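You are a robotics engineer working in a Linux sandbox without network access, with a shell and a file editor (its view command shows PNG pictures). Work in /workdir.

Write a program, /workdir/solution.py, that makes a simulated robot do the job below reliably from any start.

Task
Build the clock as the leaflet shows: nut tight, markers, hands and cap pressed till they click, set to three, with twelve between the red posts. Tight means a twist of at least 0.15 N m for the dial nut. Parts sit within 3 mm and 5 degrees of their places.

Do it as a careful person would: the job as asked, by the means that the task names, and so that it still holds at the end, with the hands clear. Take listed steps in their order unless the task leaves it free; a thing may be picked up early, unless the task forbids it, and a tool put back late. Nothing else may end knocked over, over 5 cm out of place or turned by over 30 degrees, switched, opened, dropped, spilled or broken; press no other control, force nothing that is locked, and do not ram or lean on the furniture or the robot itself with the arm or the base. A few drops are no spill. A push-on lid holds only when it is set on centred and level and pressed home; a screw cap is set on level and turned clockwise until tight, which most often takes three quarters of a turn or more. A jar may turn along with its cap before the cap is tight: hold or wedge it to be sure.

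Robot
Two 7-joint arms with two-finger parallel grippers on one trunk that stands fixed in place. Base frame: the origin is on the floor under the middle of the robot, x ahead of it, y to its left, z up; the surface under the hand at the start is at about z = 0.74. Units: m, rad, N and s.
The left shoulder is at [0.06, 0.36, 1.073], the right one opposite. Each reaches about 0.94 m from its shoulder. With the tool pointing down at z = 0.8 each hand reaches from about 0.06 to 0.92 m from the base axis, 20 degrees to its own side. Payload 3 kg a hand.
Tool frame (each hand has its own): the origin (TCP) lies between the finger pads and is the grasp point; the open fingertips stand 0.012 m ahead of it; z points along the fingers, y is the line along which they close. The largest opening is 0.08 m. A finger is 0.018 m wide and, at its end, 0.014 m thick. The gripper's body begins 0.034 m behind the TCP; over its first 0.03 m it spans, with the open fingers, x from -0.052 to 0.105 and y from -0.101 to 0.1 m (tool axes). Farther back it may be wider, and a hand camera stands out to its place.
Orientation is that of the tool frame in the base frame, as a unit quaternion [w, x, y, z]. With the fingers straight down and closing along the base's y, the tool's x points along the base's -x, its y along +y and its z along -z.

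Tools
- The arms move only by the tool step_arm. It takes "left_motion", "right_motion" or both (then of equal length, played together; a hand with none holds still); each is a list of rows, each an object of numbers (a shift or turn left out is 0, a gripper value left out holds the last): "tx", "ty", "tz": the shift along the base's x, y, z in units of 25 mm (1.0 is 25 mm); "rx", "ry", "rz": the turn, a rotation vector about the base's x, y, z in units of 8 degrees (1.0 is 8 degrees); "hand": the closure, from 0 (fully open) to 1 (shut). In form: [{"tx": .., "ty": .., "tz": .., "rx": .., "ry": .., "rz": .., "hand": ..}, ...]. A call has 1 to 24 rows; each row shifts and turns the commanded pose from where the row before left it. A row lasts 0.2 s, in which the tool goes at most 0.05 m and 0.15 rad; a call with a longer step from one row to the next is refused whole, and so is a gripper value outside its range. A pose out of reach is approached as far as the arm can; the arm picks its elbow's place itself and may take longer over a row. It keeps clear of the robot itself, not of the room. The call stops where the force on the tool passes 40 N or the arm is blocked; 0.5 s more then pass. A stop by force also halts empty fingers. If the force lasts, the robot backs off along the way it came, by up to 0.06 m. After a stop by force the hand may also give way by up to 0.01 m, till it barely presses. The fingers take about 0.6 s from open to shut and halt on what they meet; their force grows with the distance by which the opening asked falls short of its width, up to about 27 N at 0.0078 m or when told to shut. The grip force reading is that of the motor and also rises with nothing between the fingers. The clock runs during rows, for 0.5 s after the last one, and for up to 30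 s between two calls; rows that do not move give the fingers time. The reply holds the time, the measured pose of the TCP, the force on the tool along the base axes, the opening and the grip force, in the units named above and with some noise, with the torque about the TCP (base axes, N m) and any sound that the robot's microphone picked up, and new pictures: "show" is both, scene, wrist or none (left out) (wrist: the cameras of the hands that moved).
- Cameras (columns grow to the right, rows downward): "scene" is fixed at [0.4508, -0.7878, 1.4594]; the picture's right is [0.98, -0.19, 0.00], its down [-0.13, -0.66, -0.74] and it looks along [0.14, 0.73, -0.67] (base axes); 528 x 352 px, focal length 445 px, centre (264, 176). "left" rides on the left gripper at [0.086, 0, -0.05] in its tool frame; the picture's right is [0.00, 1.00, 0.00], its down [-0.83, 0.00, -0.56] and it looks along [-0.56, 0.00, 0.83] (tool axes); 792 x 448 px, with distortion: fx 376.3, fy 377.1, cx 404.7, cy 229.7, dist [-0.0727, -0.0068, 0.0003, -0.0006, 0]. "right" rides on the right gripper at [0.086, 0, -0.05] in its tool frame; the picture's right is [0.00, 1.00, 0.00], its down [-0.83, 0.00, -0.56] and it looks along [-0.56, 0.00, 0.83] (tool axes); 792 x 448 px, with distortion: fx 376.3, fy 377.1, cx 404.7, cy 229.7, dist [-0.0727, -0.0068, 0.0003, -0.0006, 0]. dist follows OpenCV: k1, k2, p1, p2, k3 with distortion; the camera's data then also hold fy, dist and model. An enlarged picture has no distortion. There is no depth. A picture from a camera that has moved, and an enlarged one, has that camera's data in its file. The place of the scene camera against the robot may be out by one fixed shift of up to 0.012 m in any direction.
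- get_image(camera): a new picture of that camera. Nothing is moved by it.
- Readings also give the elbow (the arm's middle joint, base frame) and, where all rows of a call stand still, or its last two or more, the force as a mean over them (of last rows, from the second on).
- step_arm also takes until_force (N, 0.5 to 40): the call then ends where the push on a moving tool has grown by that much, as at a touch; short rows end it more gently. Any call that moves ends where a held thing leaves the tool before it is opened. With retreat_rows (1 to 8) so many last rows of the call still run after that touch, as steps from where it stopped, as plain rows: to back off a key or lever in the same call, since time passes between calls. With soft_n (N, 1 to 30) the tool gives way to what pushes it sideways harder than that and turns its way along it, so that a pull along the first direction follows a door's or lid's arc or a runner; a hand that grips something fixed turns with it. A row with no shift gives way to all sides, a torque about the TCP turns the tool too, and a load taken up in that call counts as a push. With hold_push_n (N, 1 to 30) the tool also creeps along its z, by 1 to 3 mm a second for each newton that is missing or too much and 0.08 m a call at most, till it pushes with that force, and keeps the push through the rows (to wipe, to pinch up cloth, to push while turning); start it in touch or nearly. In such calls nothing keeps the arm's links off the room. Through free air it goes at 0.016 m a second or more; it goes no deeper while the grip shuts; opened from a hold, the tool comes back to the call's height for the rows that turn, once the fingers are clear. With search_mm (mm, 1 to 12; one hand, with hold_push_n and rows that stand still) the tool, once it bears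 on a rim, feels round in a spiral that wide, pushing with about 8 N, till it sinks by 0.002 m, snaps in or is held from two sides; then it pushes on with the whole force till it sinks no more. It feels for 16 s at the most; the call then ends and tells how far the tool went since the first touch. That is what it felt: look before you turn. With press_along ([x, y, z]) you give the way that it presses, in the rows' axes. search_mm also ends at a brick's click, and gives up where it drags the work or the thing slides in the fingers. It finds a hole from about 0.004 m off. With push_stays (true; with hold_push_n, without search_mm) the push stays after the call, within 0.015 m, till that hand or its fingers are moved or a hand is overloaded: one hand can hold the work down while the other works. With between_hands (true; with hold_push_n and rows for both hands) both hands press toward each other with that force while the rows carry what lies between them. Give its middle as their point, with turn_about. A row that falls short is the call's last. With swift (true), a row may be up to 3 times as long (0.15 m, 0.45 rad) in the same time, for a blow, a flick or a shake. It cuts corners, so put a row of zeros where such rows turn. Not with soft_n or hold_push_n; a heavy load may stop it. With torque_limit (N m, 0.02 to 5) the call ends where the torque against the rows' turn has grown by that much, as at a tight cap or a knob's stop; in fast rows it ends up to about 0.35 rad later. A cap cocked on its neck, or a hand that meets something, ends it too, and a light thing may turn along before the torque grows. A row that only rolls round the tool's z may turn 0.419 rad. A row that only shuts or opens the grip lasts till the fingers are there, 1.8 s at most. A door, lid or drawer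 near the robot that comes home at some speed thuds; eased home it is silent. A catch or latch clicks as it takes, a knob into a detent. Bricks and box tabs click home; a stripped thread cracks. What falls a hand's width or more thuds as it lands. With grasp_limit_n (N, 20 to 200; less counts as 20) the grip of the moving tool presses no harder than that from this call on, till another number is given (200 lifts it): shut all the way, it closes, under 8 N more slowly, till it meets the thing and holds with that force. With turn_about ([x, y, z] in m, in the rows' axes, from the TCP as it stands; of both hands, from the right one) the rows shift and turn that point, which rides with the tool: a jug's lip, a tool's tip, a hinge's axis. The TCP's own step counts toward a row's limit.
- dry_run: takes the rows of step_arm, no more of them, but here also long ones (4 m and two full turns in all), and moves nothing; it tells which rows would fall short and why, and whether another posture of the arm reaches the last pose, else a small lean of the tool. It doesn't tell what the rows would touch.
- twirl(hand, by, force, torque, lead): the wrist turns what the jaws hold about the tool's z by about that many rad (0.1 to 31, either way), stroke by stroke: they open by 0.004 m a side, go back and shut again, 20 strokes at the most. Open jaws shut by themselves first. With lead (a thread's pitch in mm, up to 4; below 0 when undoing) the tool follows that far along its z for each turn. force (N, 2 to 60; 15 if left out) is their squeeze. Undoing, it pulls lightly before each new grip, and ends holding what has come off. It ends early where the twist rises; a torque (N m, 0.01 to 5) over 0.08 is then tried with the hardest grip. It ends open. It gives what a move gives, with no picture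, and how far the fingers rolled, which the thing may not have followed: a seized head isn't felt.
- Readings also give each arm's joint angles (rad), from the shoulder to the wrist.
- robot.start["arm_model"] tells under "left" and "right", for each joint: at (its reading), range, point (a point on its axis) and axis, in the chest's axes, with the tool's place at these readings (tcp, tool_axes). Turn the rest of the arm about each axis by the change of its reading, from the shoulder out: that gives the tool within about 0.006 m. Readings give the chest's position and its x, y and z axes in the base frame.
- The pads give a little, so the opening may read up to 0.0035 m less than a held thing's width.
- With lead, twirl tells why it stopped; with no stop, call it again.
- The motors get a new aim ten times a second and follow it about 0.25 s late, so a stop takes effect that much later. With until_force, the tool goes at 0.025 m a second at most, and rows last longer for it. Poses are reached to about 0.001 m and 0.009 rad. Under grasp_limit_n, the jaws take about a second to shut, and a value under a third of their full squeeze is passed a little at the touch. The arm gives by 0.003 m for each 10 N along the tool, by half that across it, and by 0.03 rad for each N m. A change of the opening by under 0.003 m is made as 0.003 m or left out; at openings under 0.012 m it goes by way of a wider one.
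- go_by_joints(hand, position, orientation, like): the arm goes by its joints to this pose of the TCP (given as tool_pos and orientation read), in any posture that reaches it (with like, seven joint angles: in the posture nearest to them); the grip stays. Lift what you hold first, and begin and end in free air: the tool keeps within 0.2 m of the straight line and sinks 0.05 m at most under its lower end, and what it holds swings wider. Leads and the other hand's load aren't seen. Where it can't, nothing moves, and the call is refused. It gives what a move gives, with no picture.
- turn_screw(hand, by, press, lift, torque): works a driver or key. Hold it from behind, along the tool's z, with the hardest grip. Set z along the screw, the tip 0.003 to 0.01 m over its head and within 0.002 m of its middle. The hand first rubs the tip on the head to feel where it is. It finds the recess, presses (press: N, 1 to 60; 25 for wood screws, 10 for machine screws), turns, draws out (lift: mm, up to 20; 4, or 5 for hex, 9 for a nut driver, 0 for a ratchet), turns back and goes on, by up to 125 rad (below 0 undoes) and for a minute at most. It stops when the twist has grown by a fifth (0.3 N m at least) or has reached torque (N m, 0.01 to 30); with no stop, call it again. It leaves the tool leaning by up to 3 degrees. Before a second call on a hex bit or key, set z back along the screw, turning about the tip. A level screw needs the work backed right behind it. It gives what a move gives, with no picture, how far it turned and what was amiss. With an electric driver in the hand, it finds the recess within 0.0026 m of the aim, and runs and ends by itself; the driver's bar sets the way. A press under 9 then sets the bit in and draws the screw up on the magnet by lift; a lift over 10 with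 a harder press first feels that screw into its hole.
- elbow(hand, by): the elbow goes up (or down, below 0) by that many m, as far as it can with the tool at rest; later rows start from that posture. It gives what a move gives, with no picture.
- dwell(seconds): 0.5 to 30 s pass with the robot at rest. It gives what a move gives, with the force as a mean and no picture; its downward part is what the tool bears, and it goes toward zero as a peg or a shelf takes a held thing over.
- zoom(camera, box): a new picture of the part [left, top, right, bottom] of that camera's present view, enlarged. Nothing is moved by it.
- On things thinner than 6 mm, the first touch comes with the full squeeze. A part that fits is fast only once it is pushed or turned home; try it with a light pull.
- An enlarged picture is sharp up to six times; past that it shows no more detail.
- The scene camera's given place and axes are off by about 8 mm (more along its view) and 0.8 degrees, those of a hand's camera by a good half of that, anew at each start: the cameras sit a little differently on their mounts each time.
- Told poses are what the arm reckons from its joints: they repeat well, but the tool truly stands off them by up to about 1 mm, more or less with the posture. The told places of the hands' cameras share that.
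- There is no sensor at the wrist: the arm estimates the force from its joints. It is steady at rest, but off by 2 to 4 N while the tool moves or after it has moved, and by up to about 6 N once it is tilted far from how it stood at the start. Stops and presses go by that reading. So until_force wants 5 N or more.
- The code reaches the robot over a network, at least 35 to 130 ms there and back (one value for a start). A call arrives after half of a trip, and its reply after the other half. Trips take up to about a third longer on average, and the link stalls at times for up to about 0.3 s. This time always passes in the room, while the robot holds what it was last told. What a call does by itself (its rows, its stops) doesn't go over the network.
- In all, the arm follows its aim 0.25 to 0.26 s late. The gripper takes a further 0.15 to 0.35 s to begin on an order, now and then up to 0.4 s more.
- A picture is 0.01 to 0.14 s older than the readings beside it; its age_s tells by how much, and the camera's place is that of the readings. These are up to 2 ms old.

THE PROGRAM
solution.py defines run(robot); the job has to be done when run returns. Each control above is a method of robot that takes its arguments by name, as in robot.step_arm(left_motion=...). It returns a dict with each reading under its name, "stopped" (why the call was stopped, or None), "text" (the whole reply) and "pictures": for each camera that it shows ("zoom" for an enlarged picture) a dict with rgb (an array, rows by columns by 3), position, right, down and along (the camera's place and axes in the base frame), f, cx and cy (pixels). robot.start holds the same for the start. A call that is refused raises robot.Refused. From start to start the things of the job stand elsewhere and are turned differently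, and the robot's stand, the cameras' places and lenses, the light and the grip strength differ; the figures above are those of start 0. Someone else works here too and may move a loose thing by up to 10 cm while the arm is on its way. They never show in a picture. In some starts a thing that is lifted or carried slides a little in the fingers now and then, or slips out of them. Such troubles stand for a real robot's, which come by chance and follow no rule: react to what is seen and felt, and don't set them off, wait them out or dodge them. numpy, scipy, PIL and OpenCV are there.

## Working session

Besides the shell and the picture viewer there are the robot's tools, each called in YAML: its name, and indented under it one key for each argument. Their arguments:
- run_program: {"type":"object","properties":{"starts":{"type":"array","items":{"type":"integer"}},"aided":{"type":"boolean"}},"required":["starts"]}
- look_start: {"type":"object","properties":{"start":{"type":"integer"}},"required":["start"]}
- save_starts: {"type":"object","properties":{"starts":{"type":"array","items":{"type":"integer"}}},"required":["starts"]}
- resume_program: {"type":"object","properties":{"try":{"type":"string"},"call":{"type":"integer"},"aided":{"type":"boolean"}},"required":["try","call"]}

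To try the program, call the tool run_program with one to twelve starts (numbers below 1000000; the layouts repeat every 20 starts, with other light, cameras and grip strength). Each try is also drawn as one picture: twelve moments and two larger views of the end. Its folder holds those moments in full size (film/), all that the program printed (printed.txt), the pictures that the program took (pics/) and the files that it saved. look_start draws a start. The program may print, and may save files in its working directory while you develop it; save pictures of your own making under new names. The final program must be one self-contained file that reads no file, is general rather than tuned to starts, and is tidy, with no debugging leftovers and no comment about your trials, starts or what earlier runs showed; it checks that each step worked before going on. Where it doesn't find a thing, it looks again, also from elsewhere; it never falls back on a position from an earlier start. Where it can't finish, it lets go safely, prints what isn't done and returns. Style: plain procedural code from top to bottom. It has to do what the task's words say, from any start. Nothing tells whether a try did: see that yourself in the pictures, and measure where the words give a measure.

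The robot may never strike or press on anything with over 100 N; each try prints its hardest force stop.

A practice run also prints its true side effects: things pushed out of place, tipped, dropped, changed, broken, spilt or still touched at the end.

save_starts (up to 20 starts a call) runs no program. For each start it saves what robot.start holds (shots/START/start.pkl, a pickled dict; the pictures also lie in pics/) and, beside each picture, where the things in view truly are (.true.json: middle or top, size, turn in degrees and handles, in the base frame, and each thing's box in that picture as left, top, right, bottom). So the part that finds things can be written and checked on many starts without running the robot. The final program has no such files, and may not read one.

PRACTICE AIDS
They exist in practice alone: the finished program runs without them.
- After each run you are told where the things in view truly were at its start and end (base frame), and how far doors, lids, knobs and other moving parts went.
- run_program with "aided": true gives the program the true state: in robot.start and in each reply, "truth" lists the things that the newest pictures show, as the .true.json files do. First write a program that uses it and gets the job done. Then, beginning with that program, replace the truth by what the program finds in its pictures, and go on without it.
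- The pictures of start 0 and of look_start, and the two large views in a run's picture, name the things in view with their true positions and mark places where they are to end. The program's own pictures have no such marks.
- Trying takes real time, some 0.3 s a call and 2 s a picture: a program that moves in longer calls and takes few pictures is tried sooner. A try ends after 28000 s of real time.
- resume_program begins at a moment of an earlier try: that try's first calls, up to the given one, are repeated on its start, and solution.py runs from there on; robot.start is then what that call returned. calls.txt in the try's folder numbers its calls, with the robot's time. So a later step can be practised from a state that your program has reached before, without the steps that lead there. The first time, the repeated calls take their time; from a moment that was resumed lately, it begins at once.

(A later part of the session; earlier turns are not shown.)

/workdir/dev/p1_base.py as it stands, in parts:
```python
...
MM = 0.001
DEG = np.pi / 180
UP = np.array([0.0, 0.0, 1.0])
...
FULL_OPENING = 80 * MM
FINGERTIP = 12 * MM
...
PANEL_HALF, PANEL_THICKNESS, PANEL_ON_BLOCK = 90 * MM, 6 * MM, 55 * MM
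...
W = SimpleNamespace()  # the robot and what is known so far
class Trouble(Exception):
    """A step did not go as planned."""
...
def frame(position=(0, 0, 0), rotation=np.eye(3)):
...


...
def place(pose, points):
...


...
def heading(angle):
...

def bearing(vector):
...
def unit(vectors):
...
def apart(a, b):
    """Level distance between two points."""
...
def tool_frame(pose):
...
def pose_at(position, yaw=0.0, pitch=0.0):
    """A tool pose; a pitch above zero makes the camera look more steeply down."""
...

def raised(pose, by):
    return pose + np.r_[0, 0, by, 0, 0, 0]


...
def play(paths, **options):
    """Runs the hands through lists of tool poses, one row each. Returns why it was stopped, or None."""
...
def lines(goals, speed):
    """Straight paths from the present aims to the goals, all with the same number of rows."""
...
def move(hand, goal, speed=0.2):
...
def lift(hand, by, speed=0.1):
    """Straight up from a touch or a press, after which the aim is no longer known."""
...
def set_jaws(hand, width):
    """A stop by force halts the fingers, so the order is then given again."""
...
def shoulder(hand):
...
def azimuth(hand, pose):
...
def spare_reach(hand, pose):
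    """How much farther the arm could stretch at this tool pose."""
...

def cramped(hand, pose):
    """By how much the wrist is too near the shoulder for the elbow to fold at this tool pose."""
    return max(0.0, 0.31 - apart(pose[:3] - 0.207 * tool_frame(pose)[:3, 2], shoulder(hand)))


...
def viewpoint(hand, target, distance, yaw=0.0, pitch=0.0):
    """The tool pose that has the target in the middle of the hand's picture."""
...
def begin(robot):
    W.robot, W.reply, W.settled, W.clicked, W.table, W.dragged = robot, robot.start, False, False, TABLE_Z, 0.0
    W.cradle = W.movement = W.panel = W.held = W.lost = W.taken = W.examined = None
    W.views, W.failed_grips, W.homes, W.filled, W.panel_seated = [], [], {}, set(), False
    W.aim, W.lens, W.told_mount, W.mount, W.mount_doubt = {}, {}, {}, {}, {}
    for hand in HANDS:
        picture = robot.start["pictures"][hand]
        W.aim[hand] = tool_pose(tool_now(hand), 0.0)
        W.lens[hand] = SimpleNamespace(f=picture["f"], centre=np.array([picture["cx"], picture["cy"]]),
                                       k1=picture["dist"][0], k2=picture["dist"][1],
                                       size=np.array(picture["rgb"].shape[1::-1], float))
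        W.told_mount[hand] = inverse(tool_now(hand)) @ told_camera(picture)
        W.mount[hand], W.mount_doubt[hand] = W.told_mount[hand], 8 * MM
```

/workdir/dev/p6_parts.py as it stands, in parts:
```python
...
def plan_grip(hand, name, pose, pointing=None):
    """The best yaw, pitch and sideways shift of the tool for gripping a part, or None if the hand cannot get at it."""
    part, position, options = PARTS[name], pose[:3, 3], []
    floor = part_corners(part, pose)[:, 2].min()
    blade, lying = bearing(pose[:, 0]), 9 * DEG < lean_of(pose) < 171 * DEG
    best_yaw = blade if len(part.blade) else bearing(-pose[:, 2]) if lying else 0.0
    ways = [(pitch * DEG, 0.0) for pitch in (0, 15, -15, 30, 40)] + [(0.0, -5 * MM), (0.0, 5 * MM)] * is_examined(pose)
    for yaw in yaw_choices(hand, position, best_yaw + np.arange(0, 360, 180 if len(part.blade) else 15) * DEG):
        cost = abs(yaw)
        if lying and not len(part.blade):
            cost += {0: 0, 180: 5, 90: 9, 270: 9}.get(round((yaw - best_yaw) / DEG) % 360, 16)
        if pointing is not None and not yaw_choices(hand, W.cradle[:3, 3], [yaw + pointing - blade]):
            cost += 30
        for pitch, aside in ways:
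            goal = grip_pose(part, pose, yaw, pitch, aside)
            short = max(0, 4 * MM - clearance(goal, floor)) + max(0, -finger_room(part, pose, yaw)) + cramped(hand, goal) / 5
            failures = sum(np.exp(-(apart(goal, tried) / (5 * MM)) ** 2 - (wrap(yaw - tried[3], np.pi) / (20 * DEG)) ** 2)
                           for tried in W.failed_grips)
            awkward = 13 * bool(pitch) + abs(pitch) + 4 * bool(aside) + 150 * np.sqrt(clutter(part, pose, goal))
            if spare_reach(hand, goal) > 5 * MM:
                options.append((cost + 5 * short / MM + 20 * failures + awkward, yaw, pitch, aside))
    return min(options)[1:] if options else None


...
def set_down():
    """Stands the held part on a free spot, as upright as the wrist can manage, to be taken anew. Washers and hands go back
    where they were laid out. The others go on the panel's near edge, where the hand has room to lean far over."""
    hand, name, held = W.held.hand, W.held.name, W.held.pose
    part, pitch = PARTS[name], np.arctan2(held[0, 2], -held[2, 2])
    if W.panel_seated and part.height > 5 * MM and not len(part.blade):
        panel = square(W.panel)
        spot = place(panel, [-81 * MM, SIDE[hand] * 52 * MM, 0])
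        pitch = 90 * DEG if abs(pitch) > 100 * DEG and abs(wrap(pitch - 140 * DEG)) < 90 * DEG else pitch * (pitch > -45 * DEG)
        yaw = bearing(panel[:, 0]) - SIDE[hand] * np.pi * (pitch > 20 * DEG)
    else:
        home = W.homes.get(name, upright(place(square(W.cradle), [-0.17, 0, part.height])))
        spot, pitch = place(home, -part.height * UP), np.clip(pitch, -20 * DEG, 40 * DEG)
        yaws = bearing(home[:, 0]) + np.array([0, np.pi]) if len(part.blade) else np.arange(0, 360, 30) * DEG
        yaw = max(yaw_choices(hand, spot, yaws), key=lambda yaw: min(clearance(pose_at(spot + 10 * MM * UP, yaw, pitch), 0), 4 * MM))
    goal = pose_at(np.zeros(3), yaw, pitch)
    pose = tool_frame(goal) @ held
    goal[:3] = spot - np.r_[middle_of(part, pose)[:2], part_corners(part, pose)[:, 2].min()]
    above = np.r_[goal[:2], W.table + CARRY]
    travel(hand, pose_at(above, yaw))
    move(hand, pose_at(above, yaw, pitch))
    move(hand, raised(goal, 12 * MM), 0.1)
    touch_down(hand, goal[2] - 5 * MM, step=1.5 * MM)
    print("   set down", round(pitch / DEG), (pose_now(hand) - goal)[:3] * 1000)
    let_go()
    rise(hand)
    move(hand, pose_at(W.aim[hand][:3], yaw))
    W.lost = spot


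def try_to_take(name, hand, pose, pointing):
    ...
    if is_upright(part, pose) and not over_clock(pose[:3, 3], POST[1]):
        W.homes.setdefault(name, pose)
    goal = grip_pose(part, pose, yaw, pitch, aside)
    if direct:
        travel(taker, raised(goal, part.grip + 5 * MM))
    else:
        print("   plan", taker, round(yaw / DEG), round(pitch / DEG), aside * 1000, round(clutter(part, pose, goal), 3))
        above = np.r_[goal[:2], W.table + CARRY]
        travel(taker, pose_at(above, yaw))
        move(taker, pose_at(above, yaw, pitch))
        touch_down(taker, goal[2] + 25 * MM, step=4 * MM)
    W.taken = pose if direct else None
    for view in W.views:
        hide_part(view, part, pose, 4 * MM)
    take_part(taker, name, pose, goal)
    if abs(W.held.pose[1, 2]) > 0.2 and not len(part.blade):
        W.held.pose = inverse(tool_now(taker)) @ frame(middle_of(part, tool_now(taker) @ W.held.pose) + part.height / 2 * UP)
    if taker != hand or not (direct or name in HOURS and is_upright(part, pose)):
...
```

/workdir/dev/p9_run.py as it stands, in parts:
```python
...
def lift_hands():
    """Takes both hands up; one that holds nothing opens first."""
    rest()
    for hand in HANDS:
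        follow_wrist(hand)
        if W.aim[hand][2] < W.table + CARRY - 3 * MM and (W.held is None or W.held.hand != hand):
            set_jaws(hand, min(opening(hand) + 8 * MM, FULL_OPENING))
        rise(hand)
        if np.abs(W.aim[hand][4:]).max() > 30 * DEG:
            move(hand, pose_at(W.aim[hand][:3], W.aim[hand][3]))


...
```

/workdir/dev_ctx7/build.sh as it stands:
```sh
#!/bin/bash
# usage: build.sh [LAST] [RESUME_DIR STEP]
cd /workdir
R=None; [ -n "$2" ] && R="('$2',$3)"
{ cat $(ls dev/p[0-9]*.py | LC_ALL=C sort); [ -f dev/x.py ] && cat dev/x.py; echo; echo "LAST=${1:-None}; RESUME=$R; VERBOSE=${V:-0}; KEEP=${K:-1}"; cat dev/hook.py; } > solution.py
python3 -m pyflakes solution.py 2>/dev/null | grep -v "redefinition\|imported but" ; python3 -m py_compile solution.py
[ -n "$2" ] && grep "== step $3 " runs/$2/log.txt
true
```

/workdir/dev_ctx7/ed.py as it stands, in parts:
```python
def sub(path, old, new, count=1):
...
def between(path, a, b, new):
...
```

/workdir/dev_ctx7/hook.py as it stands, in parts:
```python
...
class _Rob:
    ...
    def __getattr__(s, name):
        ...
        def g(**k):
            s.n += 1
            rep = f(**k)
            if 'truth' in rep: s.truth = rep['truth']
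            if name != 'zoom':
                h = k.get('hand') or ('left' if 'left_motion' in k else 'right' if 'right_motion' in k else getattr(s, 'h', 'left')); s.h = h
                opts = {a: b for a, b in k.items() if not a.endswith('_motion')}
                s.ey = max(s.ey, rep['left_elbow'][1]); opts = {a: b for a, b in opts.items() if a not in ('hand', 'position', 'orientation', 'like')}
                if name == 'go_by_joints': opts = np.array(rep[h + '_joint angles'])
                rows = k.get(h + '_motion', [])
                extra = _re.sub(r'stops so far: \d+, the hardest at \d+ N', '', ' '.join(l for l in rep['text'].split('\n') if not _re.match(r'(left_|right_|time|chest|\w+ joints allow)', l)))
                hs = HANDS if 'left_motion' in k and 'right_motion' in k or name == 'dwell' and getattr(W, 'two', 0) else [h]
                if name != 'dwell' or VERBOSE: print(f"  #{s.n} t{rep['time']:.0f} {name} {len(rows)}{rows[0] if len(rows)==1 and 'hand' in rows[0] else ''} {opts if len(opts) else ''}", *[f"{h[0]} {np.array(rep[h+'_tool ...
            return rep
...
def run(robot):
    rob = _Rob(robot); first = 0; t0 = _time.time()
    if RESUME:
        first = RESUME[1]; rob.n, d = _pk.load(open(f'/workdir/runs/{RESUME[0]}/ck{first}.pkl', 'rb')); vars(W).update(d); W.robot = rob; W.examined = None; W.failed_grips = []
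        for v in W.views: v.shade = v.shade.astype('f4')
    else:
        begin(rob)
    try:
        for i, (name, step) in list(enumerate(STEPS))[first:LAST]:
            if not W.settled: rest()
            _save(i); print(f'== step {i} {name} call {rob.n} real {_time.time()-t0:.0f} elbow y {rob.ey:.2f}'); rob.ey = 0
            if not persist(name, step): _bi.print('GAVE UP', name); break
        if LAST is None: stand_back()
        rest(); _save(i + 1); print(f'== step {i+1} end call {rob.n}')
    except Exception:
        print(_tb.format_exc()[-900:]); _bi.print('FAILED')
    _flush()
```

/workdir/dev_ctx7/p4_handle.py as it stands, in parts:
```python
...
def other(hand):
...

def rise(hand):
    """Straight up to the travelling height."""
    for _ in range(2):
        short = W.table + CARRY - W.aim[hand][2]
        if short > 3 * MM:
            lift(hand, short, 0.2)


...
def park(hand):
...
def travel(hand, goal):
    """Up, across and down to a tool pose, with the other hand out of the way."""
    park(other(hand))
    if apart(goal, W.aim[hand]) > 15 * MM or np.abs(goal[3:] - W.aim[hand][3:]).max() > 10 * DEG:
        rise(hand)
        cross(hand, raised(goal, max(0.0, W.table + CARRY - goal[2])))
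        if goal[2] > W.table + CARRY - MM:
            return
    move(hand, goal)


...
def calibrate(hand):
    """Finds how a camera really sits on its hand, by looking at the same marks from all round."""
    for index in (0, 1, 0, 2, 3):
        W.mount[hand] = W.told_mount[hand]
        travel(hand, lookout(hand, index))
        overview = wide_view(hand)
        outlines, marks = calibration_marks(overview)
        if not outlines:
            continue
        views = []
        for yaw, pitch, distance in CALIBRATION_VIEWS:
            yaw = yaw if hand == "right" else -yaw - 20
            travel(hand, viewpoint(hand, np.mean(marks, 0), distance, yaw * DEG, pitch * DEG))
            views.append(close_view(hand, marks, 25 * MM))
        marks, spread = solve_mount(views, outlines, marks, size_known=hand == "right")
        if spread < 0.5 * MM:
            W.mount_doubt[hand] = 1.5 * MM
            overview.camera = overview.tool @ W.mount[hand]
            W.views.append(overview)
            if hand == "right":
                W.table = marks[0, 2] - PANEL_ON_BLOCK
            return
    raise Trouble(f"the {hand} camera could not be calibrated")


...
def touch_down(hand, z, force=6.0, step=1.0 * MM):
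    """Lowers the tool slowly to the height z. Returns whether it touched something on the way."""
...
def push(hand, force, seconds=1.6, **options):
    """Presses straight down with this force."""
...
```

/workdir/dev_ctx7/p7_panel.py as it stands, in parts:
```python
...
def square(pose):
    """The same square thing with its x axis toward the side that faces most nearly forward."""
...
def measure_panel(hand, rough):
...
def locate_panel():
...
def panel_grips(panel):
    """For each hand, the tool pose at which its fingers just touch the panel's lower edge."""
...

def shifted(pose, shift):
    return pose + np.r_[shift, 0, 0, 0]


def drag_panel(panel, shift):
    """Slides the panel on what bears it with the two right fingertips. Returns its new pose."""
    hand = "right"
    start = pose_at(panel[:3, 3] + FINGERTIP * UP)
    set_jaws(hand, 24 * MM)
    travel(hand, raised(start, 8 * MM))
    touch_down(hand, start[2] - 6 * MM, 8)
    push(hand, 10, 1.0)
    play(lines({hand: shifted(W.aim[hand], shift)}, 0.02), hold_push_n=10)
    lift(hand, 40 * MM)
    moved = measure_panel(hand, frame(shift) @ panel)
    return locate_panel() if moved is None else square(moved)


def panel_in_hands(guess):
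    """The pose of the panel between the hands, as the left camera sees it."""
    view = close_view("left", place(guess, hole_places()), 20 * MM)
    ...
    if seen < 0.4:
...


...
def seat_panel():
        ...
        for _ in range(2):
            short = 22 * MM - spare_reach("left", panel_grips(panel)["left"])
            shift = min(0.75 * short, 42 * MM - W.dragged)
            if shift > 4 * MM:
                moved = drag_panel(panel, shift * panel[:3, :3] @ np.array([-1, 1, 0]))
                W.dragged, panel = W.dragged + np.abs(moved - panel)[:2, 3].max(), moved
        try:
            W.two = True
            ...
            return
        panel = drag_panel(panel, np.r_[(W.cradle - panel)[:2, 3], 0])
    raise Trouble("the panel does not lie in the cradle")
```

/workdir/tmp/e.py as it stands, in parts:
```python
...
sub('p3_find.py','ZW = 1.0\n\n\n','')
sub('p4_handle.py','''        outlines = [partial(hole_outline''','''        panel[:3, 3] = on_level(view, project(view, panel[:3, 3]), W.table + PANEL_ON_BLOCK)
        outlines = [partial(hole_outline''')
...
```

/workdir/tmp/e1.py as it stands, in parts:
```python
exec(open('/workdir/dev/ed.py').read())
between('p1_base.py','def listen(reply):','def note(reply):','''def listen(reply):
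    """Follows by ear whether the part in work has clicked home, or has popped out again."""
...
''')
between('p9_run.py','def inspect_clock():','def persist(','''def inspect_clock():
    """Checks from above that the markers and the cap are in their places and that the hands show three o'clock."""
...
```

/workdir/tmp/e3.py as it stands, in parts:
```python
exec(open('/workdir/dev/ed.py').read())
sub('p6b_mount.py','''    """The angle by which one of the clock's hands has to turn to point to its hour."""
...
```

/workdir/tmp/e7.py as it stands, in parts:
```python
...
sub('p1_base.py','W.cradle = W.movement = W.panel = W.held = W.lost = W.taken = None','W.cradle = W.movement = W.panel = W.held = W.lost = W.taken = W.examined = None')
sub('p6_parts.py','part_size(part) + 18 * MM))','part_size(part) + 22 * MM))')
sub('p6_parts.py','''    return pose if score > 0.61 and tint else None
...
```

```bash
cd /workdir && cp -r dev dev_ctx8 && cat dev/ed.py && python3 - <<'E'
exec(open('dev/ed.py').read())
sub('p1_base.py','''def cramped(hand, pose):
    """By how much the wrist is too near the shoulder for the elbow to fold at this tool pose."""
    return max(0.0, 0.31 - apart(pose[:3] - 0.207 * tool_frame(pose)[:3, 2], shoulder(hand)))
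''','''def cramped(hand, pose, margin=0.0):
    """By how much the wrist is too near the shoulder at this tool pose. The elbow then cannot fold and swings outward."""
    return max(0.0, 0.31 + margin - apart(pose[:3] - 0.207 * tool_frame(pose)[:3, 2], shoulder(hand)))


def roomy(hand, pose):
    """The tool pose shifted away from the shoulder as far as the elbow needs."""
    return shifted(pose, cramped(hand, pose) * heading(azimuth(hand, pose)))
''')
sub('p1_base.py','''def raised(pose, by):
    return pose + np.r_[0, 0, by, 0, 0, 0]
''','''def shifted(pose, shift):
    return pose + np.r_[shift, 0, 0, 0]


def raised(pose, by):
    return shifted(pose, by * UP)
''')
sub('p7_panel.py','''def shifted(pose, shift):
    return pose + np.r_[shift, 0, 0, 0]


''','')
sub('p4_handle.py','''            travel(hand, viewpoint(hand, np.mean(marks, 0), distance, yaw * DEG, pitch * DEG))
''','''            poses = [viewpoint(hand, np.mean(marks, 0), distance, yaw * DEG, (pitch + more) * DEG)
                     for more in sorted(range(-24, 25, 3), key=abs)]
            travel(hand, min(poses, key=partial(cramped, hand, margin=25 * MM)))
''')
sub('p4_handle.py','''    park(other(hand))
    if apart(goal''','''    if is_unsafe(hand, goal):
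        raise Trouble("the left elbow has no room for this move")
    park(other(hand))
    if apart(goal''')
sub('p4_handle.py','''def rise(hand):''','''def is_unsafe(hand, pose):
    """Whether the left elbow, which may have a wall beside it, would swing outward at this tool pose."""
    return hand == "left" and cramped(hand, pose) > 5 * MM


def rise(hand):''')
sub('p6_parts.py','''            if spare_reach(hand, goal) > 5 * MM:
''','''            if spare_reach(hand, goal) > 5 * MM and not is_unsafe(hand, goal):
''')
sub('p6_parts.py','''        travel(taker, pose_at(above, yaw))
''','''        travel(taker, roomy(taker, pose_at(above, yaw)))
''')
sub('p6_parts.py','''    travel(hand, pose_at(above, yaw))
''','''    travel(hand, roomy(hand, pose_at(above, yaw)))
''')
sub('p6_parts.py','''    move(hand, pose_at(W.aim[hand][:3], yaw))
''','''    move(hand, roomy(hand, pose_at(W.aim[hand][:3], yaw)))
''')
sub('p9_run.py','''            move(hand, pose_at(W.aim[hand][:3], W.aim[hand][3]))
''','''            move(hand, roomy(hand, pose_at(W.aim[hand][:3], W.aim[hand][3])))
''')
between('p7_panel.py','def drag_panel','def panel_in_hands','''def push_panel(panel, distance):
    """Slides the panel on its block toward the left arm, with the right fingers astride its far corner. Returns its new pose."""
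    hand, way = "right", unit(panel[:3, :3] @ np.array([-1, 1, 0]))
    corner = place(panel, [PANEL_HALF, -PANEL_HALF, -0.8 * PANEL_THICKNESS])
    touch = pose_at(corner + (FULL_OPENING / 2 - 9 * MM) * way + FINGERTIP * UP, bearing(-way))
    set_jaws(hand, FULL_OPENING)
    travel(hand, shifted(touch, 14 * MM * UP - 8 * MM * way))
    if not touch_down(hand, touch[2], 8, 2 * MM):
        play(lines({hand: shifted(touch, distance * way)}, 0.02), until_force=12)
        move(hand, shifted(W.aim[hand], -4 * MM * way), 0.02)
    lift(hand, 40 * MM)
    moved = measure_panel(hand, frame(distance * way) @ panel)
    return locate_panel() if moved is None else square(moved)


def press_panel(panel):
    """Presses on the panel with the right fingertips to both sides of the shaft."""
    hand, pose = "right", pose_at(panel[:3, 3] + FINGERTIP * UP)
    set_jaws(hand, 40 * MM)
    travel(hand, raised(pose, 8 * MM))
    touch_down(hand, pose[2] - 12 * MM, 8)
    push(hand, 10)
    lift(hand, 50 * MM)


''')
sub('p7_panel.py','''            short = 22 * MM - spare_reach("left", panel_grips(panel)["left"])
            shift = min(0.75 * short, 42 * MM - W.dragged)
            if shift > 4 * MM:
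                moved = drag_panel(panel, shift * panel[:3, :3] @ np.array([-1, 1, 0]))
                W.dragged, panel = W.dragged + np.abs(moved - panel)[:2, 3].max(), moved
''','''            distance = min(16 * MM - spare_reach("left", panel_grips(panel)["left"]), 48 * MM - W.pushed)
            if distance > 6 * MM:
                moved = push_panel(panel, distance)
                W.pushed, panel = W.pushed + apart(moved[:3, 3], panel[:3, 3]), moved
''')
sub('p7_panel.py','''        panel = drag_panel(panel, np.r_[(W.cradle - panel)[:2, 3], 0])
''','''        press_panel(panel)
        panel = measure_panel("right", W.panel)
''')
sub('p1_base.py','W.dragged','W.pushed')
sub('hook.py','''w{rep[h+'_grip_width']*1000:.1f}" for h in hs]''','''w{rep[h+'_grip_width']*1000:.1f}" + (f" EY{rep['left_elbow'][1]:.2f} {np.array(rep['left_joint angles'])}" if h == 'left' and rep['left_elbow'][1] > 0.395 else '') for h in hs]''')
sub('hook.py',"W.failed_grips = []\n","W.failed_grips = []; W.pushed = getattr(W, 'pushed', 0.0)\n")
E
grep -n "seen < 0.4:" -B6 dev/p7_panel.py | head -12; K=0 dev/build.sh 5; df -h . | tail -1
```

```text
def sub(path, old, new, count=1):
    path='/workdir/dev/'+path; s=open(path).read()
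    assert old in s, (path, old[:60])
    open(path,'w').write(s.replace(old,new,count))
def between(path, a, b, new):
    path='/workdir/dev/'+path; s=open(path).read(); i=s.index(a); j=s.index(b,i+1) if b else len(s)
    open(path,'w').write(s[:i]+new+s[j:])
73-def panel_in_hands(guess):
74-    """The pose of the panel between the hands, as the left camera sees it."""
75-    view = close_view("left", place(guess, hole_places()), 20 * MM)
76-    pose = search([view], panel_outline, turned(guess, np.arange(-4, 5) * DEG), 8 * MM, 0.5 * MM)[0]
77-    pose, seen = fit([view], panel_outline, pose, doubts(2 * MM, 3 * MM, 2 * DEG, 1.5 * DEG), 1.5 * MM)
78-    print("   carried", pose[:3, 3] * 1000, (pose - guess)[:3, 3] * 1000, turn_vector(pose[:3, :3]) / DEG, round(seen, 2))
79:    if seen < 0.4:
/dev/vda        252G   30G   52G  37% /
```

run_program:
  starts: [103,108,109,101,116,117,106,110,119,114]

```text
start 103: the program ran to its end; ended at 291 s after 225 calls; force stops 0; side effects: none; picture: runs/051_start103/film.png
truly, at the start (base frame, m): clock cradle middle [0.636, -0.062, 0.772], turned 4.0 degrees; clock movement middle [0.566, -0.305, 0.779], turned 93.0 degrees; rubber washer middle [0.713, 0.261, 0.758], turned -89.0 degrees; poured panel middle [0.739, -0.35, 0.792], turned -95.0 degrees; brass washer middle [0.714, 0.207, 0.757], turned -89.0 degrees; dial nut middle [0.714, 0.152, 0.753], turned -89.0 degrees; large marker middle [0.558, 0.259, 0.761], turned -89.0 degrees; small marker middle [0.602, 0.259, 0.761], turned -89.0 degrees; small marker middle [0.603, 0.213, 0.761], turned -89.0 degrees; large marker middle [0.559, 0.213, 0.761], turned -89.0 degrees; small marker middle [0.603, 0.167, 0.761], turned -89.0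 degrees; small marker middle [0.604, 0.121, 0.761], turned -89.0 degrees; large marker middle [0.559, 0.167, 0.761], turned -89.0 degrees; small marker middle [0.646, 0.26, 0.761], turned -89.0 degrees; small marker middle [0.647, 0.214, 0.761], turned -89.0 degrees; large marker middle [0.56, 0.121, 0.761], turned -89.0 degrees
truly, at the end (base frame, m): clock cradle middle [0.636, -0.062, 0.772], turned 4.0 degrees; clock movement middle [0.636, -0.053, 0.804], turned 4.0 degrees; rubber washer middle [0.637, -0.062, 0.792], turned -89.0 degrees; poured panel middle [0.636, -0.063, 0.797], turned -86.0 degrees; brass washer middle [0.714, 0.207, 0.757], turned -89.0 degrees; dial nut middle [0.714, 0.152, 0.753], turned -89.0 degrees; large marker middle [0.558, 0.259, 0.761], turned -89.0 degrees; small marker middle [0.602, 0.259, 0.761], turned -89.0 degrees; small marker middle [0.603, 0.213, 0.761], turned -89.0 degrees; large marker middle [0.559, 0.213, 0.761], turned -89.0 degrees; small marker middle [0.603, 0.167, 0.761], turned -89.0 degrees; small marker middle [0.604, 0.121, 0.761], turned -89.0 degrees; large marker middle [0.559, 0.167, 0.761], turned -89.0 degrees; small marker middle [0.646, 0.26, 0.761], turned -89.0 degrees; small marker middle [0.647, 0.214, 0.761], turned -89.0 degrees; large marker middle [0.56, 0.121, 0.761], turned -89.0 degrees

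start 108: the program ran to its end; ended at 338 s after 251 calls; force stops 0; side effects: none; picture: runs/051_start108/film.png
truly, at the start (base frame, m): clock cradle middle [0.593, -0.129, 0.772], turned -72.0 degrees; clock movement middle [0.516, -0.388, 0.779], turned 1.0 degrees; rubber washer middle [0.66, 0.214, 0.758], turned -90.0 degrees; poured panel middle [0.695, -0.4, 0.792], turned -83.0 degrees; brass washer middle [0.66, 0.16, 0.757], turned -90.0 degrees; dial nut middle [0.648, 0.094, 0.753], turned 12.0 degrees; large marker middle [0.505, 0.214, 0.761], turned -90.0 degrees; small marker middle [0.549, 0.214, 0.761], turned -90.0 degrees; small marker middle [0.549, 0.168, 0.761], turned -90.0 degrees; large marker middle [0.505, 0.168, 0.761], turned -90.0 degrees; small marker middle [0.549, 0.122, 0.761], turned -90.0 degrees; small marker middle [0.549, 0.076, 0.761], turned -90.0 degrees; large marker middle [0.505, 0.122, 0.761], turned -90.0 degrees; small marker middle [0.593, 0.214, 0.761], turned -90.0 degrees; small marker middle [0.593, 0.168, 0.761], turned -90.0 degrees; large marker middle [0.505, 0.076, 0.761], turned -90.0 degrees
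truly, at the end (base frame, m): clock cradle middle [0.593, -0.129, 0.772], turned -72.0 degrees; clock movement middle [0.602, -0.126, 0.804], turned -72.0 degrees; rubber washer middle [0.592, -0.129, 0.792], turned -90.0 degrees; poured panel middle [0.593, -0.129, 0.797], turned -72.0 degrees; brass washer middle [0.66, 0.16, 0.757], turned -90.0 degrees; dial nut middle [0.648, 0.094, 0.753], turned 11.0 degrees; large marker middle [0.505, 0.214, 0.761], turned -90.0 degrees; small marker middle [0.549, 0.214, 0.761], turned -90.0 degrees; small marker middle [0.549, 0.168, 0.761], turned -90.0 degrees; large marker middle [0.505, 0.168, 0.761], turned -90.0 degrees; small marker middle [0.549, 0.122, 0.761], turned -90.0 degrees; small marker middle [0.549, 0.076, 0.761], turned -90.0 degrees; large marker middle [0.505, 0.122, 0.761], turned -90.0 degrees; small marker middle [0.593, 0.214, 0.761], turned -90.0 degrees; small marker middle [0.593, 0.168, 0.761], turned -90.0 degrees; large marker middle [0.505, 0.076, 0.761], turned -90.0 degrees
panel: the panel is not between the hands

start 109: the program ran to its end; ended at 311 s after 226 calls; force stops 0; side effects: none; picture: runs/051_start109/film.png
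truly, at the start (base frame, m): clock cradle middle [0.652, -0.119, 0.772], turned 98.0 degrees; clock movement middle [0.535, -0.345, 0.779], turned -95.0 degrees; rubber washer middle [0.671, 0.208, 0.758], turned -93.0 degrees; poured panel middle [0.689, -0.42, 0.792], turned -95.0 degrees; brass washer middle [0.668, 0.154, 0.757], turned -93.0 degrees; dial nut middle [0.665, 0.099, 0.753], turned -93.0 degrees; large marker middle [0.516, 0.215, 0.761], turned -93.0 degrees; small marker middle [0.56, 0.213, 0.761], turned -93.0 degrees; small marker middle [0.558, 0.167, 0.761], turned -93.0 degrees; large marker middle [0.514, 0.169, 0.761], turned -93.0 degrees; small marker middle [0.555, 0.121, 0.761], turned -93.0 degrees; small marker middle [0.553, 0.075, 0.761], turned -93.0 degrees; large marker middle [0.511, 0.123, 0.761], turned -93.0 degrees; small marker middle [0.604, 0.211, 0.761], turned -93.0 degrees; small marker middle [0.602, 0.165, 0.761], turned -93.0 degrees; large marker middle [0.509, 0.077, 0.761], turned -93.0 degrees
truly, at the end (base frame, m): clock cradle middle [0.652, -0.118, 0.772], turned 98.0 degrees; clock movement middle [0.643, -0.119, 0.804], turned 98.0 degrees; rubber washer middle [0.652, -0.118, 0.792], turned -93.0 degrees; poured panel middle [0.652, -0.118, 0.797], turned -82.0 degrees; brass washer middle [0.668, 0.154, 0.757], turned -93.0 degrees; dial nut middle [0.665, 0.099, 0.753], turned -93.0 degrees; large marker middle [0.516, 0.215, 0.761], turned -93.0 degrees; small marker middle [0.56, 0.213, 0.761], turned -93.0 degrees; small marker middle [0.558, 0.167, 0.761], turned -93.0 degrees; large marker middle [0.514, 0.169, 0.761], turned -93.0 degrees; small marker middle [0.555, 0.121, 0.761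], turned -93.0 degrees; small marker middle [0.553, 0.075, 0.761], turned -93.0 degrees; large marker middle [0.511, 0.123, 0.761], turned -93.0 degrees; small marker middle [0.604, 0.211, 0.761], turned -93.0 degrees; small marker middle [0.602, 0.165, 0.761], turned -93.0 degrees; large marker middle [0.509, 0.077, 0.761], turned -93.0 degrees

start 101: the program ran to its end; ended at 342 s after 263 calls; force stops 0; side effects: none; picture: runs/051_start101/film.png
truly, at the start (base frame, m): clock cradle middle [0.484, -0.016, 0.772], turned 10.0 degrees; clock movement middle [0.415, -0.238, 0.779], turned -87.0 degrees; rubber washer middle [0.548, 0.3, 0.758], turned -91.0 degrees; poured panel middle [0.586, -0.303, 0.792], turned -86.0 degrees; brass washer middle [0.547, 0.246, 0.757], turned -91.0 degrees; dial nut middle [0.546, 0.191, 0.753], turned -91.0 degrees; large marker middle [0.393, 0.303, 0.761], turned -91.0 degrees; small marker middle [0.437, 0.302, 0.761], turned -91.0 degrees; small marker middle [0.436, 0.256, 0.761], turned -91.0 degrees; large marker middle [0.392, 0.257, 0.761], turned -91.0 degrees; small marker middle [0.436, 0.21, 0.761], turned -91.0 degrees; small marker middle [0.435, 0.164, 0.761], turned -91.0 degrees; large marker middle [0.392, 0.211, 0.761], turned -91.0 degrees; small marker middle [0.481, 0.301, 0.761], turned -91.0 degrees; small marker middle [0.48, 0.255, 0.761], turned -91.0 degrees; large marker middle [0.391, 0.165, 0.761], turned -91.0 degrees
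truly, at the end (base frame, m): clock cradle middle [0.484, -0.016, 0.772], turned 10.0 degrees; clock movement middle [0.482, -0.007, 0.804], turned 10.0 degrees; rubber washer middle [0.484, -0.016, 0.792], turned -91.0 degrees; poured panel middle [0.484, -0.017, 0.797], turned -80.0 degrees; brass washer middle [0.547, 0.246, 0.757], turned -91.0 degrees; dial nut middle [0.546, 0.191, 0.753], turned -91.0 degrees; large marker middle [0.393, 0.303, 0.761], turned -91.0 degrees; small marker middle [0.437, 0.302, 0.761], turned -91.0 degrees; small marker middle [0.436, 0.256, 0.761], turned -91.0 degrees; large marker middle [0.392, 0.257, 0.761], turned -91.0 degrees; small marker middle [0.436, 0.21, 0.761], turned -91.0 degrees; small marker middle [0.435, 0.164, 0.761], turned -91.0 degrees; large marker middle [0.392, 0.211, 0.761], turned -91.0 degrees; small marker middle [0.481, 0.301, 0.761], turned -91.0 degrees; small marker middle [0.48, 0.255, 0.761], turned -91.0 degrees; large marker middle [0.391, 0.165, 0.761], turned -91.0 degrees
movement: the movement could not be gripped

start 116: the program ran to its end; ended at 299 s after 220 calls; force stops 0; side effects: none; picture: runs/051_start116/film.png
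truly, at the start (base frame, m): clock cradle middle [0.523, -0.06, 0.772], turned -171.0 degrees; clock movement middle [0.442, -0.298, 0.779], turned -100.0 degrees; rubber washer middle [0.56, 0.264, 0.758], turned -90.0 degrees; poured panel middle [0.59, -0.385, 0.792], turned -100.0 degrees; brass washer middle [0.56, 0.21, 0.757], turned -90.0 degrees; dial nut middle [0.56, 0.155, 0.753], turned -90.0 degrees; large marker middle [0.405, 0.264, 0.761], turned -90.0 degrees; small marker middle [0.449, 0.264, 0.761], turned -90.0 degrees; small marker middle [0.449, 0.218, 0.761], turned -90.0 degrees; large marker middle [0.405, 0.218, 0.761], turned -90.0 degrees; small marker middle [0.449, 0.172, 0.761], turned -90.0 degrees; small marker middle [0.449, 0.126, 0.761], turned -90.0 degrees; large marker middle [0.405, 0.172, 0.761], turned -90.0 degrees; small marker middle [0.493, 0.264, 0.761], turned -90.0 degrees; small marker middle [0.493, 0.218, 0.761], turned -90.0 degrees; large marker middle [0.405, 0.126, 0.761], turned -90.0 degrees
truly, at the end (base frame, m): clock cradle middle [0.523, -0.061, 0.772], turned -171.0 degrees; clock movement middle [0.525, -0.071, 0.804], turned -171.0 degrees; rubber washer middle [0.524, -0.062, 0.792], turned -90.0 degrees; poured panel middle [0.523, -0.061, 0.797], turned -81.0 degrees; brass washer middle [0.56, 0.21, 0.757], turned -90.0 degrees; dial nut middle [0.56, 0.155, 0.753], turned -90.0 degrees; large marker middle [0.405, 0.264, 0.761], turned -90.0 degrees; small marker middle [0.449, 0.264, 0.761], turned -90.0 degrees; small marker middle [0.449, 0.218, 0.761], turned -90.0 degrees; large marker middle [0.405, 0.218, 0.761], turned -90.0 degrees; small marker middle [0.449, 0.172, 0.761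], turned -90.0 degrees; small marker middle [0.449, 0.126, 0.761], turned -90.0 degrees; large marker middle [0.405, 0.172, 0.761], turned -90.0 degrees; small marker middle [0.493, 0.264, 0.761], turned -90.0 degrees; small marker middle [0.493, 0.218, 0.761], turned -90.0 degrees; large marker middle [0.405, 0.126, 0.761], turned -90.0 degrees

start 117: the program ran to its end; ended at 315 s after 242 calls; force stops 0; side effects: none; picture: runs/051_start117/film.png
truly, at the start (base frame, m): clock cradle middle [0.627, 0.01, 0.772], turned -89.0 degrees; clock movement middle [0.462, -0.238, 0.779], turned -77.0 degrees; rubber washer middle [0.61, 0.314, 0.758], turned -90.0 degrees; poured panel middle [0.632, -0.259, 0.792], turned -77.0 degrees; brass washer middle [0.61, 0.26, 0.757], turned -90.0 degrees; dial nut middle [0.61, 0.205, 0.753], turned -90.0 degrees; large marker middle [0.455, 0.314, 0.761], turned -90.0 degrees; small marker middle [0.499, 0.314, 0.761], turned -90.0 degrees; small marker middle [0.499, 0.268, 0.761], turned -90.0 degrees; large marker middle [0.455, 0.268, 0.761], turned -90.0 degrees; small marker middle [0.499, 0.222, 0.761], turned -90.0 degrees; small marker middle [0.499, 0.176, 0.761], turned -90.0 degrees; large marker middle [0.455, 0.222, 0.761], turned -90.0 degrees; small marker middle [0.543, 0.314, 0.761], turned -90.0 degrees; small marker middle [0.543, 0.268, 0.761], turned -90.0 degrees; large marker middle [0.455, 0.176, 0.761], turned -90.0 degrees
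truly, at the end (base frame, m): clock cradle middle [0.625, 0.009, 0.772], turned -89.0 degrees; clock movement middle [0.634, 0.008, 0.804], turned -89.0 degrees; rubber washer middle [0.624, 0.008, 0.792], turned -83.0 degrees; poured panel middle [0.624, 0.009, 0.797], turned -89.0 degrees; brass washer middle [0.61, 0.26, 0.757], turned -90.0 degrees; dial nut middle [0.61, 0.205, 0.753], turned -90.0 degrees; large marker middle [0.455, 0.314, 0.761], turned -90.0 degrees; small marker middle [0.499, 0.314, 0.761], turned -90.0 degrees; small marker middle [0.499, 0.268, 0.761], turned -90.0 degrees; large marker middle [0.455, 0.268, 0.761], turned -90.0 degrees; small marker middle [0.499, 0.222, 0.761], turned -90.0 degrees; small marker middle [0.499, 0.176, 0.761], turned -90.0 degrees; large marker middle [0.455, 0.222, 0.761], turned -90.0 degrees; small marker middle [0.543, 0.314, 0.761], turned -90.0 degrees; small marker middle [0.543, 0.268, 0.761], turned -90.0 degrees; large marker middle [0.455, 0.176, 0.761], turned -90.0 degrees

start 106: the program ran to its end; ended at 527 s after 421 calls; force stops 0; side effects: none; picture: runs/051_start106/film.png
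truly, at the start (base frame, m): clock cradle middle [0.517, -0.105, 0.772], turned 169.0 degrees; clock movement middle [0.373, -0.293, 0.779], turned -98.0 degrees; rubber washer middle [0.51, 0.214, 0.758], turned -90.0 degrees; poured panel middle [0.523, -0.375, 0.792], turned -98.0 degrees; brass washer middle [0.51, 0.16, 0.757], turned -90.0 degrees; dial nut middle [0.51, 0.105, 0.753], turned -90.0 degrees; large marker middle [0.355, 0.214, 0.761], turned -90.0 degrees; small marker middle [0.399, 0.214, 0.761], turned -90.0 degrees; small marker middle [0.399, 0.168, 0.761], turned -90.0 degrees; large marker middle [0.355, 0.168, 0.761], turned -90.0 degrees; small marker middle [0.399, 0.122, 0.761], turned -90.0 degrees; small marker middle [0.399, 0.076, 0.761], turned -90.0 degrees; large marker middle [0.355, 0.122, 0.761], turned -90.0 degrees; small marker middle [0.443, 0.214, 0.761], turned -90.0 degrees; small marker middle [0.443, 0.168, 0.761], turned -90.0 degrees; large marker middle [0.355, 0.076, 0.761], turned -90.0 degrees
truly, at the end (base frame, m): clock cradle middle [0.517, -0.105, 0.772], turned 169.0 degrees; clock movement middle [0.515, -0.115, 0.804], turned 169.0 degrees; rubber washer middle [0.517, -0.106, 0.792], turned -95.0 degrees; poured panel middle [0.516, -0.105, 0.797], turned -101.0 degrees; brass washer middle [0.51, 0.16, 0.757], turned -90.0 degrees; dial nut middle [0.51, 0.105, 0.753], turned -90.0 degrees; large marker middle [0.355, 0.214, 0.761], turned -90.0 degrees; small marker middle [0.399, 0.214, 0.761], turned -90.0 degrees; small marker middle [0.399, 0.168, 0.761], turned -90.0 degrees; large marker middle [0.355, 0.168, 0.761], turned -90.0 degrees; small marker middle [0.399, 0.122, 0.761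], turned -90.0 degrees; small marker middle [0.399, 0.076, 0.761], turned -90.0 degrees; large marker middle [0.355, 0.122, 0.761], turned -90.0 degrees; small marker middle [0.443, 0.214, 0.761], turned -90.0 degrees; small marker middle [0.443, 0.168, 0.761], turned -90.0 degrees; large marker middle [0.355, 0.076, 0.761], turned -90.0 degrees
movement: the movement slipped out of the fingers
movement: the movement was not found
movement: a move was stopped: stopped in row 5 (right hand): the held thing left the tool; the command

start 110: the program ran to its end; ended at 463 s after 382 calls; force stops 0; side effects: none; picture: runs/051_start110/film.png
truly, at the start (base frame, m): clock cradle middle [0.512, -0.119, 0.772], turned 91.0 degrees; clock movement middle [0.336, -0.294, 0.779], turned -50.0 degrees; rubber washer middle [0.54, 0.207, 0.758], turned -97.0 degrees; poured panel middle [0.532, -0.365, 0.792], turned -92.0 degrees; brass washer middle [0.534, 0.153, 0.757], turned -97.0 degrees; dial nut middle [0.544, 0.098, 0.753], turned 121.0 degrees; large marker middle [0.387, 0.225, 0.761], turned -97.0 degrees; small marker middle [0.43, 0.22, 0.761], turned -97.0 degrees; small marker middle [0.425, 0.174, 0.761], turned -97.0 degrees; large marker middle [0.381, 0.179, 0.761], turned -97.0 degrees; small marker middle [0.42, 0.129, 0.761], turned -97.0 degrees; small marker middle [0.414, 0.083, 0.761], turned -97.0 degrees; large marker middle [0.376, 0.134, 0.761], turned -97.0 degrees; small marker middle [0.474, 0.215, 0.761], turned -97.0 degrees; small marker middle [0.469, 0.169, 0.761], turned -97.0 degrees; large marker middle [0.37, 0.088, 0.761], turned -97.0 degrees
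truly, at the end (base frame, m): clock cradle middle [0.512, -0.119, 0.772], turned 91.0 degrees; clock movement middle [0.503, -0.119, 0.804], turned 91.0 degrees; rubber washer middle [0.513, -0.119, 0.792], turned -64.0 degrees; poured panel middle [0.512, -0.119, 0.797], turned -88.0 degrees; brass washer middle [0.534, 0.153, 0.757], turned -97.0 degrees; dial nut middle [0.544, 0.097, 0.753], turned 120.0 degrees; large marker middle [0.387, 0.225, 0.761], turned -97.0 degrees; small marker middle [0.43, 0.219, 0.761], turned -97.0 degrees; small marker middle [0.425, 0.174, 0.761], turned -97.0 degrees; large marker middle [0.381, 0.179, 0.761], turned -97.0 degrees; small marker middle [0.419, 0.128, 0.761], turned -97.0 degrees; small marker middle [0.414, 0.082, 0.761], turned -97.0 degrees; large marker middle [0.376, 0.133, 0.761], turned -97.0 degrees; small marker middle [0.474, 0.214, 0.761], turned -97.0 degrees; small marker middle [0.469, 0.168, 0.761], turned -97.0 degrees; large marker middle [0.37, 0.088, 0.761], turned -97.0 degrees
rubber washer: the rubber washer slipped out of the fingers
rubber washer: the rubber washer is not to be made out in the fingers
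rubber washer: the rubber washer slipped out of the fingers
rubber washer: the rubber washer slipped out of the fingers

start 119: the program ran to its end; ended at 349 s after 272 calls; force stops 0; side effects: none; picture: runs/051_start119/film.png
truly, at the start (base frame, m): clock cradle middle [0.49, -0.11, 0.772], turned -90.0 degrees; clock movement middle [0.345, -0.303, 0.779], turned -4.0 degrees; rubber washer middle [0.533, 0.217, 0.758], turned -91.0 degrees; poured panel middle [0.535, -0.396, 0.792], turned -96.0 degrees; brass washer middle [0.532, 0.163, 0.757], turned -91.0 degrees; dial nut middle [0.532, 0.108, 0.753], turned -91.0 degrees; large marker middle [0.378, 0.219, 0.761], turned -91.0 degrees; small marker middle [0.422, 0.218, 0.761], turned -91.0 degrees; small marker middle [0.422, 0.172, 0.761], turned -91.0 degrees; large marker middle [0.378, 0.173, 0.761], turned -91.0 degrees; small marker middle [0.421, 0.126, 0.761], turned -91.0 degrees; small marker middle [0.42, 0.08, 0.761], turned -91.0 degrees; large marker middle [0.377, 0.127, 0.761], turned -91.0 degrees; small marker middle [0.466, 0.218, 0.761], turned -91.0 degrees; small marker middle [0.466, 0.172, 0.761], turned -91.0 degrees; large marker middle [0.376, 0.081, 0.761], turned -91.0 degrees
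truly, at the end (base frame, m): clock cradle middle [0.49, -0.11, 0.772], turned -90.0 degrees; clock movement middle [0.5, -0.11, 0.804], turned -90.0 degrees; rubber washer middle [0.49, -0.109, 0.792], turned -91.0 degrees; poured panel middle [0.49, -0.11, 0.797], turned -90.0 degrees; brass washer middle [0.532, 0.163, 0.757], turned -91.0 degrees; dial nut middle [0.532, 0.108, 0.753], turned -91.0 degrees; large marker middle [0.378, 0.219, 0.761], turned -91.0 degrees; small marker middle [0.422, 0.218, 0.761], turned -91.0 degrees; small marker middle [0.422, 0.172, 0.761], turned -91.0 degrees; large marker middle [0.378, 0.173, 0.761], turned -91.0 degrees; small marker middle [0.421, 0.126, 0.761], turned -91.0 degrees; small marker middle [0.42, 0.08, 0.761], turned -91.0 degrees; large marker middle [0.377, 0.127, 0.761], turned -91.0 degrees; small marker middle [0.466, 0.218, 0.761], turned -91.0 degrees; small marker middle [0.466, 0.172, 0.761], turned -91.0 degrees; large marker middle [0.376, 0.081, 0.761], turned -91.0 degrees

start 114: the program ran to its end; ended at 287 s after 223 calls; force stops 0; side effects: none; picture: runs/051_start114/film.png
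truly, at the start (base frame, m): clock cradle middle [0.593, -0.047, 0.772], turned -89.0 degrees; clock movement middle [0.373, -0.304, 0.78], turned -90.0 degrees; rubber washer middle [0.56, 0.264, 0.758], turned -90.0 degrees; poured panel middle [0.584, -0.327, 0.792], turned -89.0 degrees; brass washer middle [0.56, 0.21, 0.757], turned -90.0 degrees; dial nut middle [0.546, 0.164, 0.753], turned 83.0 degrees; large marker middle [0.405, 0.264, 0.761], turned -90.0 degrees; small marker middle [0.449, 0.264, 0.761], turned -90.0 degrees; small marker middle [0.449, 0.218, 0.761], turned -90.0 degrees; large marker middle [0.405, 0.218, 0.761], turned -90.0 degrees; small marker middle [0.449, 0.172, 0.761], turned -90.0 degrees; small marker middle [0.449, 0.126, 0.761], turned -90.0 degrees; large marker middle [0.405, 0.172, 0.761], turned -90.0 degrees; small marker middle [0.493, 0.264, 0.761], turned -90.0 degrees; small marker middle [0.493, 0.218, 0.761], turned -90.0 degrees; large marker middle [0.405, 0.126, 0.761], turned -90.0 degrees
truly, at the end (base frame, m): clock cradle middle [0.593, -0.047, 0.772], turned -89.0 degrees; clock movement middle [0.603, -0.046, 0.804], turned -89.0 degrees; rubber washer middle [0.594, -0.046, 0.792], turned -90.0 degrees; poured panel middle [0.593, -0.046, 0.797], turned -89.0 degrees; brass washer middle [0.56, 0.21, 0.757], turned -90.0 degrees; dial nut middle [0.546, 0.164, 0.753], turned 83.0 degrees; large marker middle [0.405, 0.264, 0.761], turned -90.0 degrees; small marker middle [0.449, 0.264, 0.761], turned -90.0 degrees; small marker middle [0.449, 0.218, 0.761], turned -90.0 degrees; large marker middle [0.405, 0.218, 0.761], turned -90.0 degrees; small marker middle [0.449, 0.172, 0.761],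 turned -90.0 degrees; small marker middle [0.449, 0.126, 0.761], turned -90.0 degrees; large marker middle [0.405, 0.172, 0.761], turned -90.0 degrees; small marker middle [0.493, 0.264, 0.761], turned -90.0 degrees; small marker middle [0.493, 0.218, 0.761], turned -90.0 degrees; large marker middle [0.405, 0.126, 0.761], turned -90.0 degrees
```

```bash
cd /workdir && for s in 103 108 109; do echo == $s; grep "   panel\|spare\|squeeze\|until_force': 12" runs/051_start$s/log.txt | cut -c1-150; done; for s in 101 116 117 106 110 119 114 103 108 109; do echo == $s $(grep -c leant runs/051_start$s/log.txt); grep "EY0.4[2-9]\|EY0.5" runs/051_start$s/log.txt | sed 's/F\[[^]]*\]//g' | cut -c1-150 | awk 'NR<=3 || NR%4==0' | head -8; done
```

```text
== 103
   panel [ 739.4  -350.73  796.  ] [-0.27  0.13 -5.15] 1.0
  #151 t195 step_arm 10 {'until_force': 12} r [ 780.7 -400.1  802.8] F[ 0. -0.  1.] w79.9 
   panel [ 718.46 -326.54  795.65] [-0.22  0.12 -4.84] 1.0
   spare [(np.float64(0.016), 38), (np.float64(0.159), 118)]
   squeeze [16.51 16.86] 9
   panel [636.1  -62.73 800.79] [-0.03  0.32 93.81] 0.98
== 108
   panel [ 695.37 -399.31  795.05] [0.12 0.01 7.74] 1.0
  #155 t211 step_arm 10 {'until_force': 12} r [ 748.8 -439.8  802.1] F[-0. -1.  0.] w79.7 
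   panel [ 672.08 -380.31  795.07] [0.11 0.04 7.38] 1.0
   spare [(np.float64(0.016), 38), (np.float64(0.165), 100)]
   squeeze [15.82 16.63] 9
   panel [ 592.81 -128.56  800.35] [ 0.17  0.04 18.19] 0.99
== 109
   panel [ 688.65 -419.68  795.08] [ 0.01 -0.01 -5.27] 1.0
  #148 t210 step_arm 14 {'until_force': 12} r [ 720.2 -457.5  802.6] F[ 2. -1. -1.] w79.5 
   panel [ 658.79 -383.34  795.26] [ 0.03 -0.01 -5.07] 1.0
   spare [(np.float64(0.016), 38), (np.float64(0.206), 112)]
   squeeze [15.51 15.91] 10
   panel [ 652.57 -117.36  800.21] [   0.02    0.   -172.22] 0.99
== 101 0
  #253 t327 step_arm 11  l [ 499.9  350.7 1200.3]  w0.0 EY0.46 [ 0.78 -0.48 -0.61  2.13 -0.27  1.43 -2.81] 
  #254 t327 step_arm 1  l [ 500.1  350.5 1200.4]  w0.0 EY0.46 [ 0.78 -0.48 -0.61  2.12 -0.27  1.43 -2.81] 
== 116 0
  #210 t284 step_arm 11  l [ 500.4  350.  1200.5]  w0.0 EY0.47 [ 0.87 -0.51 -0.68  2.12 -0.31  1.44 -2.61] 
  #211 t285 step_arm 1  l [ 500.6  349.7 1200.6]  w0.0 EY0.47 [ 0.87 -0.51 -0.68  2.12 -0.31  1.44 -2.61] 
== 117 0
  #234 t300 step_arm 10  l [ 499.4  349.4 1199.8]  w0.0 EY0.52 [-2.    0.66  2.3   2.12 -0.47  1.5  -3.15] 
  #235 t301 step_arm 1  l [ 499.3  349.5 1199.9]  w0.0 EY0.52 [-2.    0.66  2.3   2.12 -0.47  1.51 -3.15] 
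== 106 0
== 110 0
== 119 0
== 114 0
== 103 0
== 108 0
== 109 0
```

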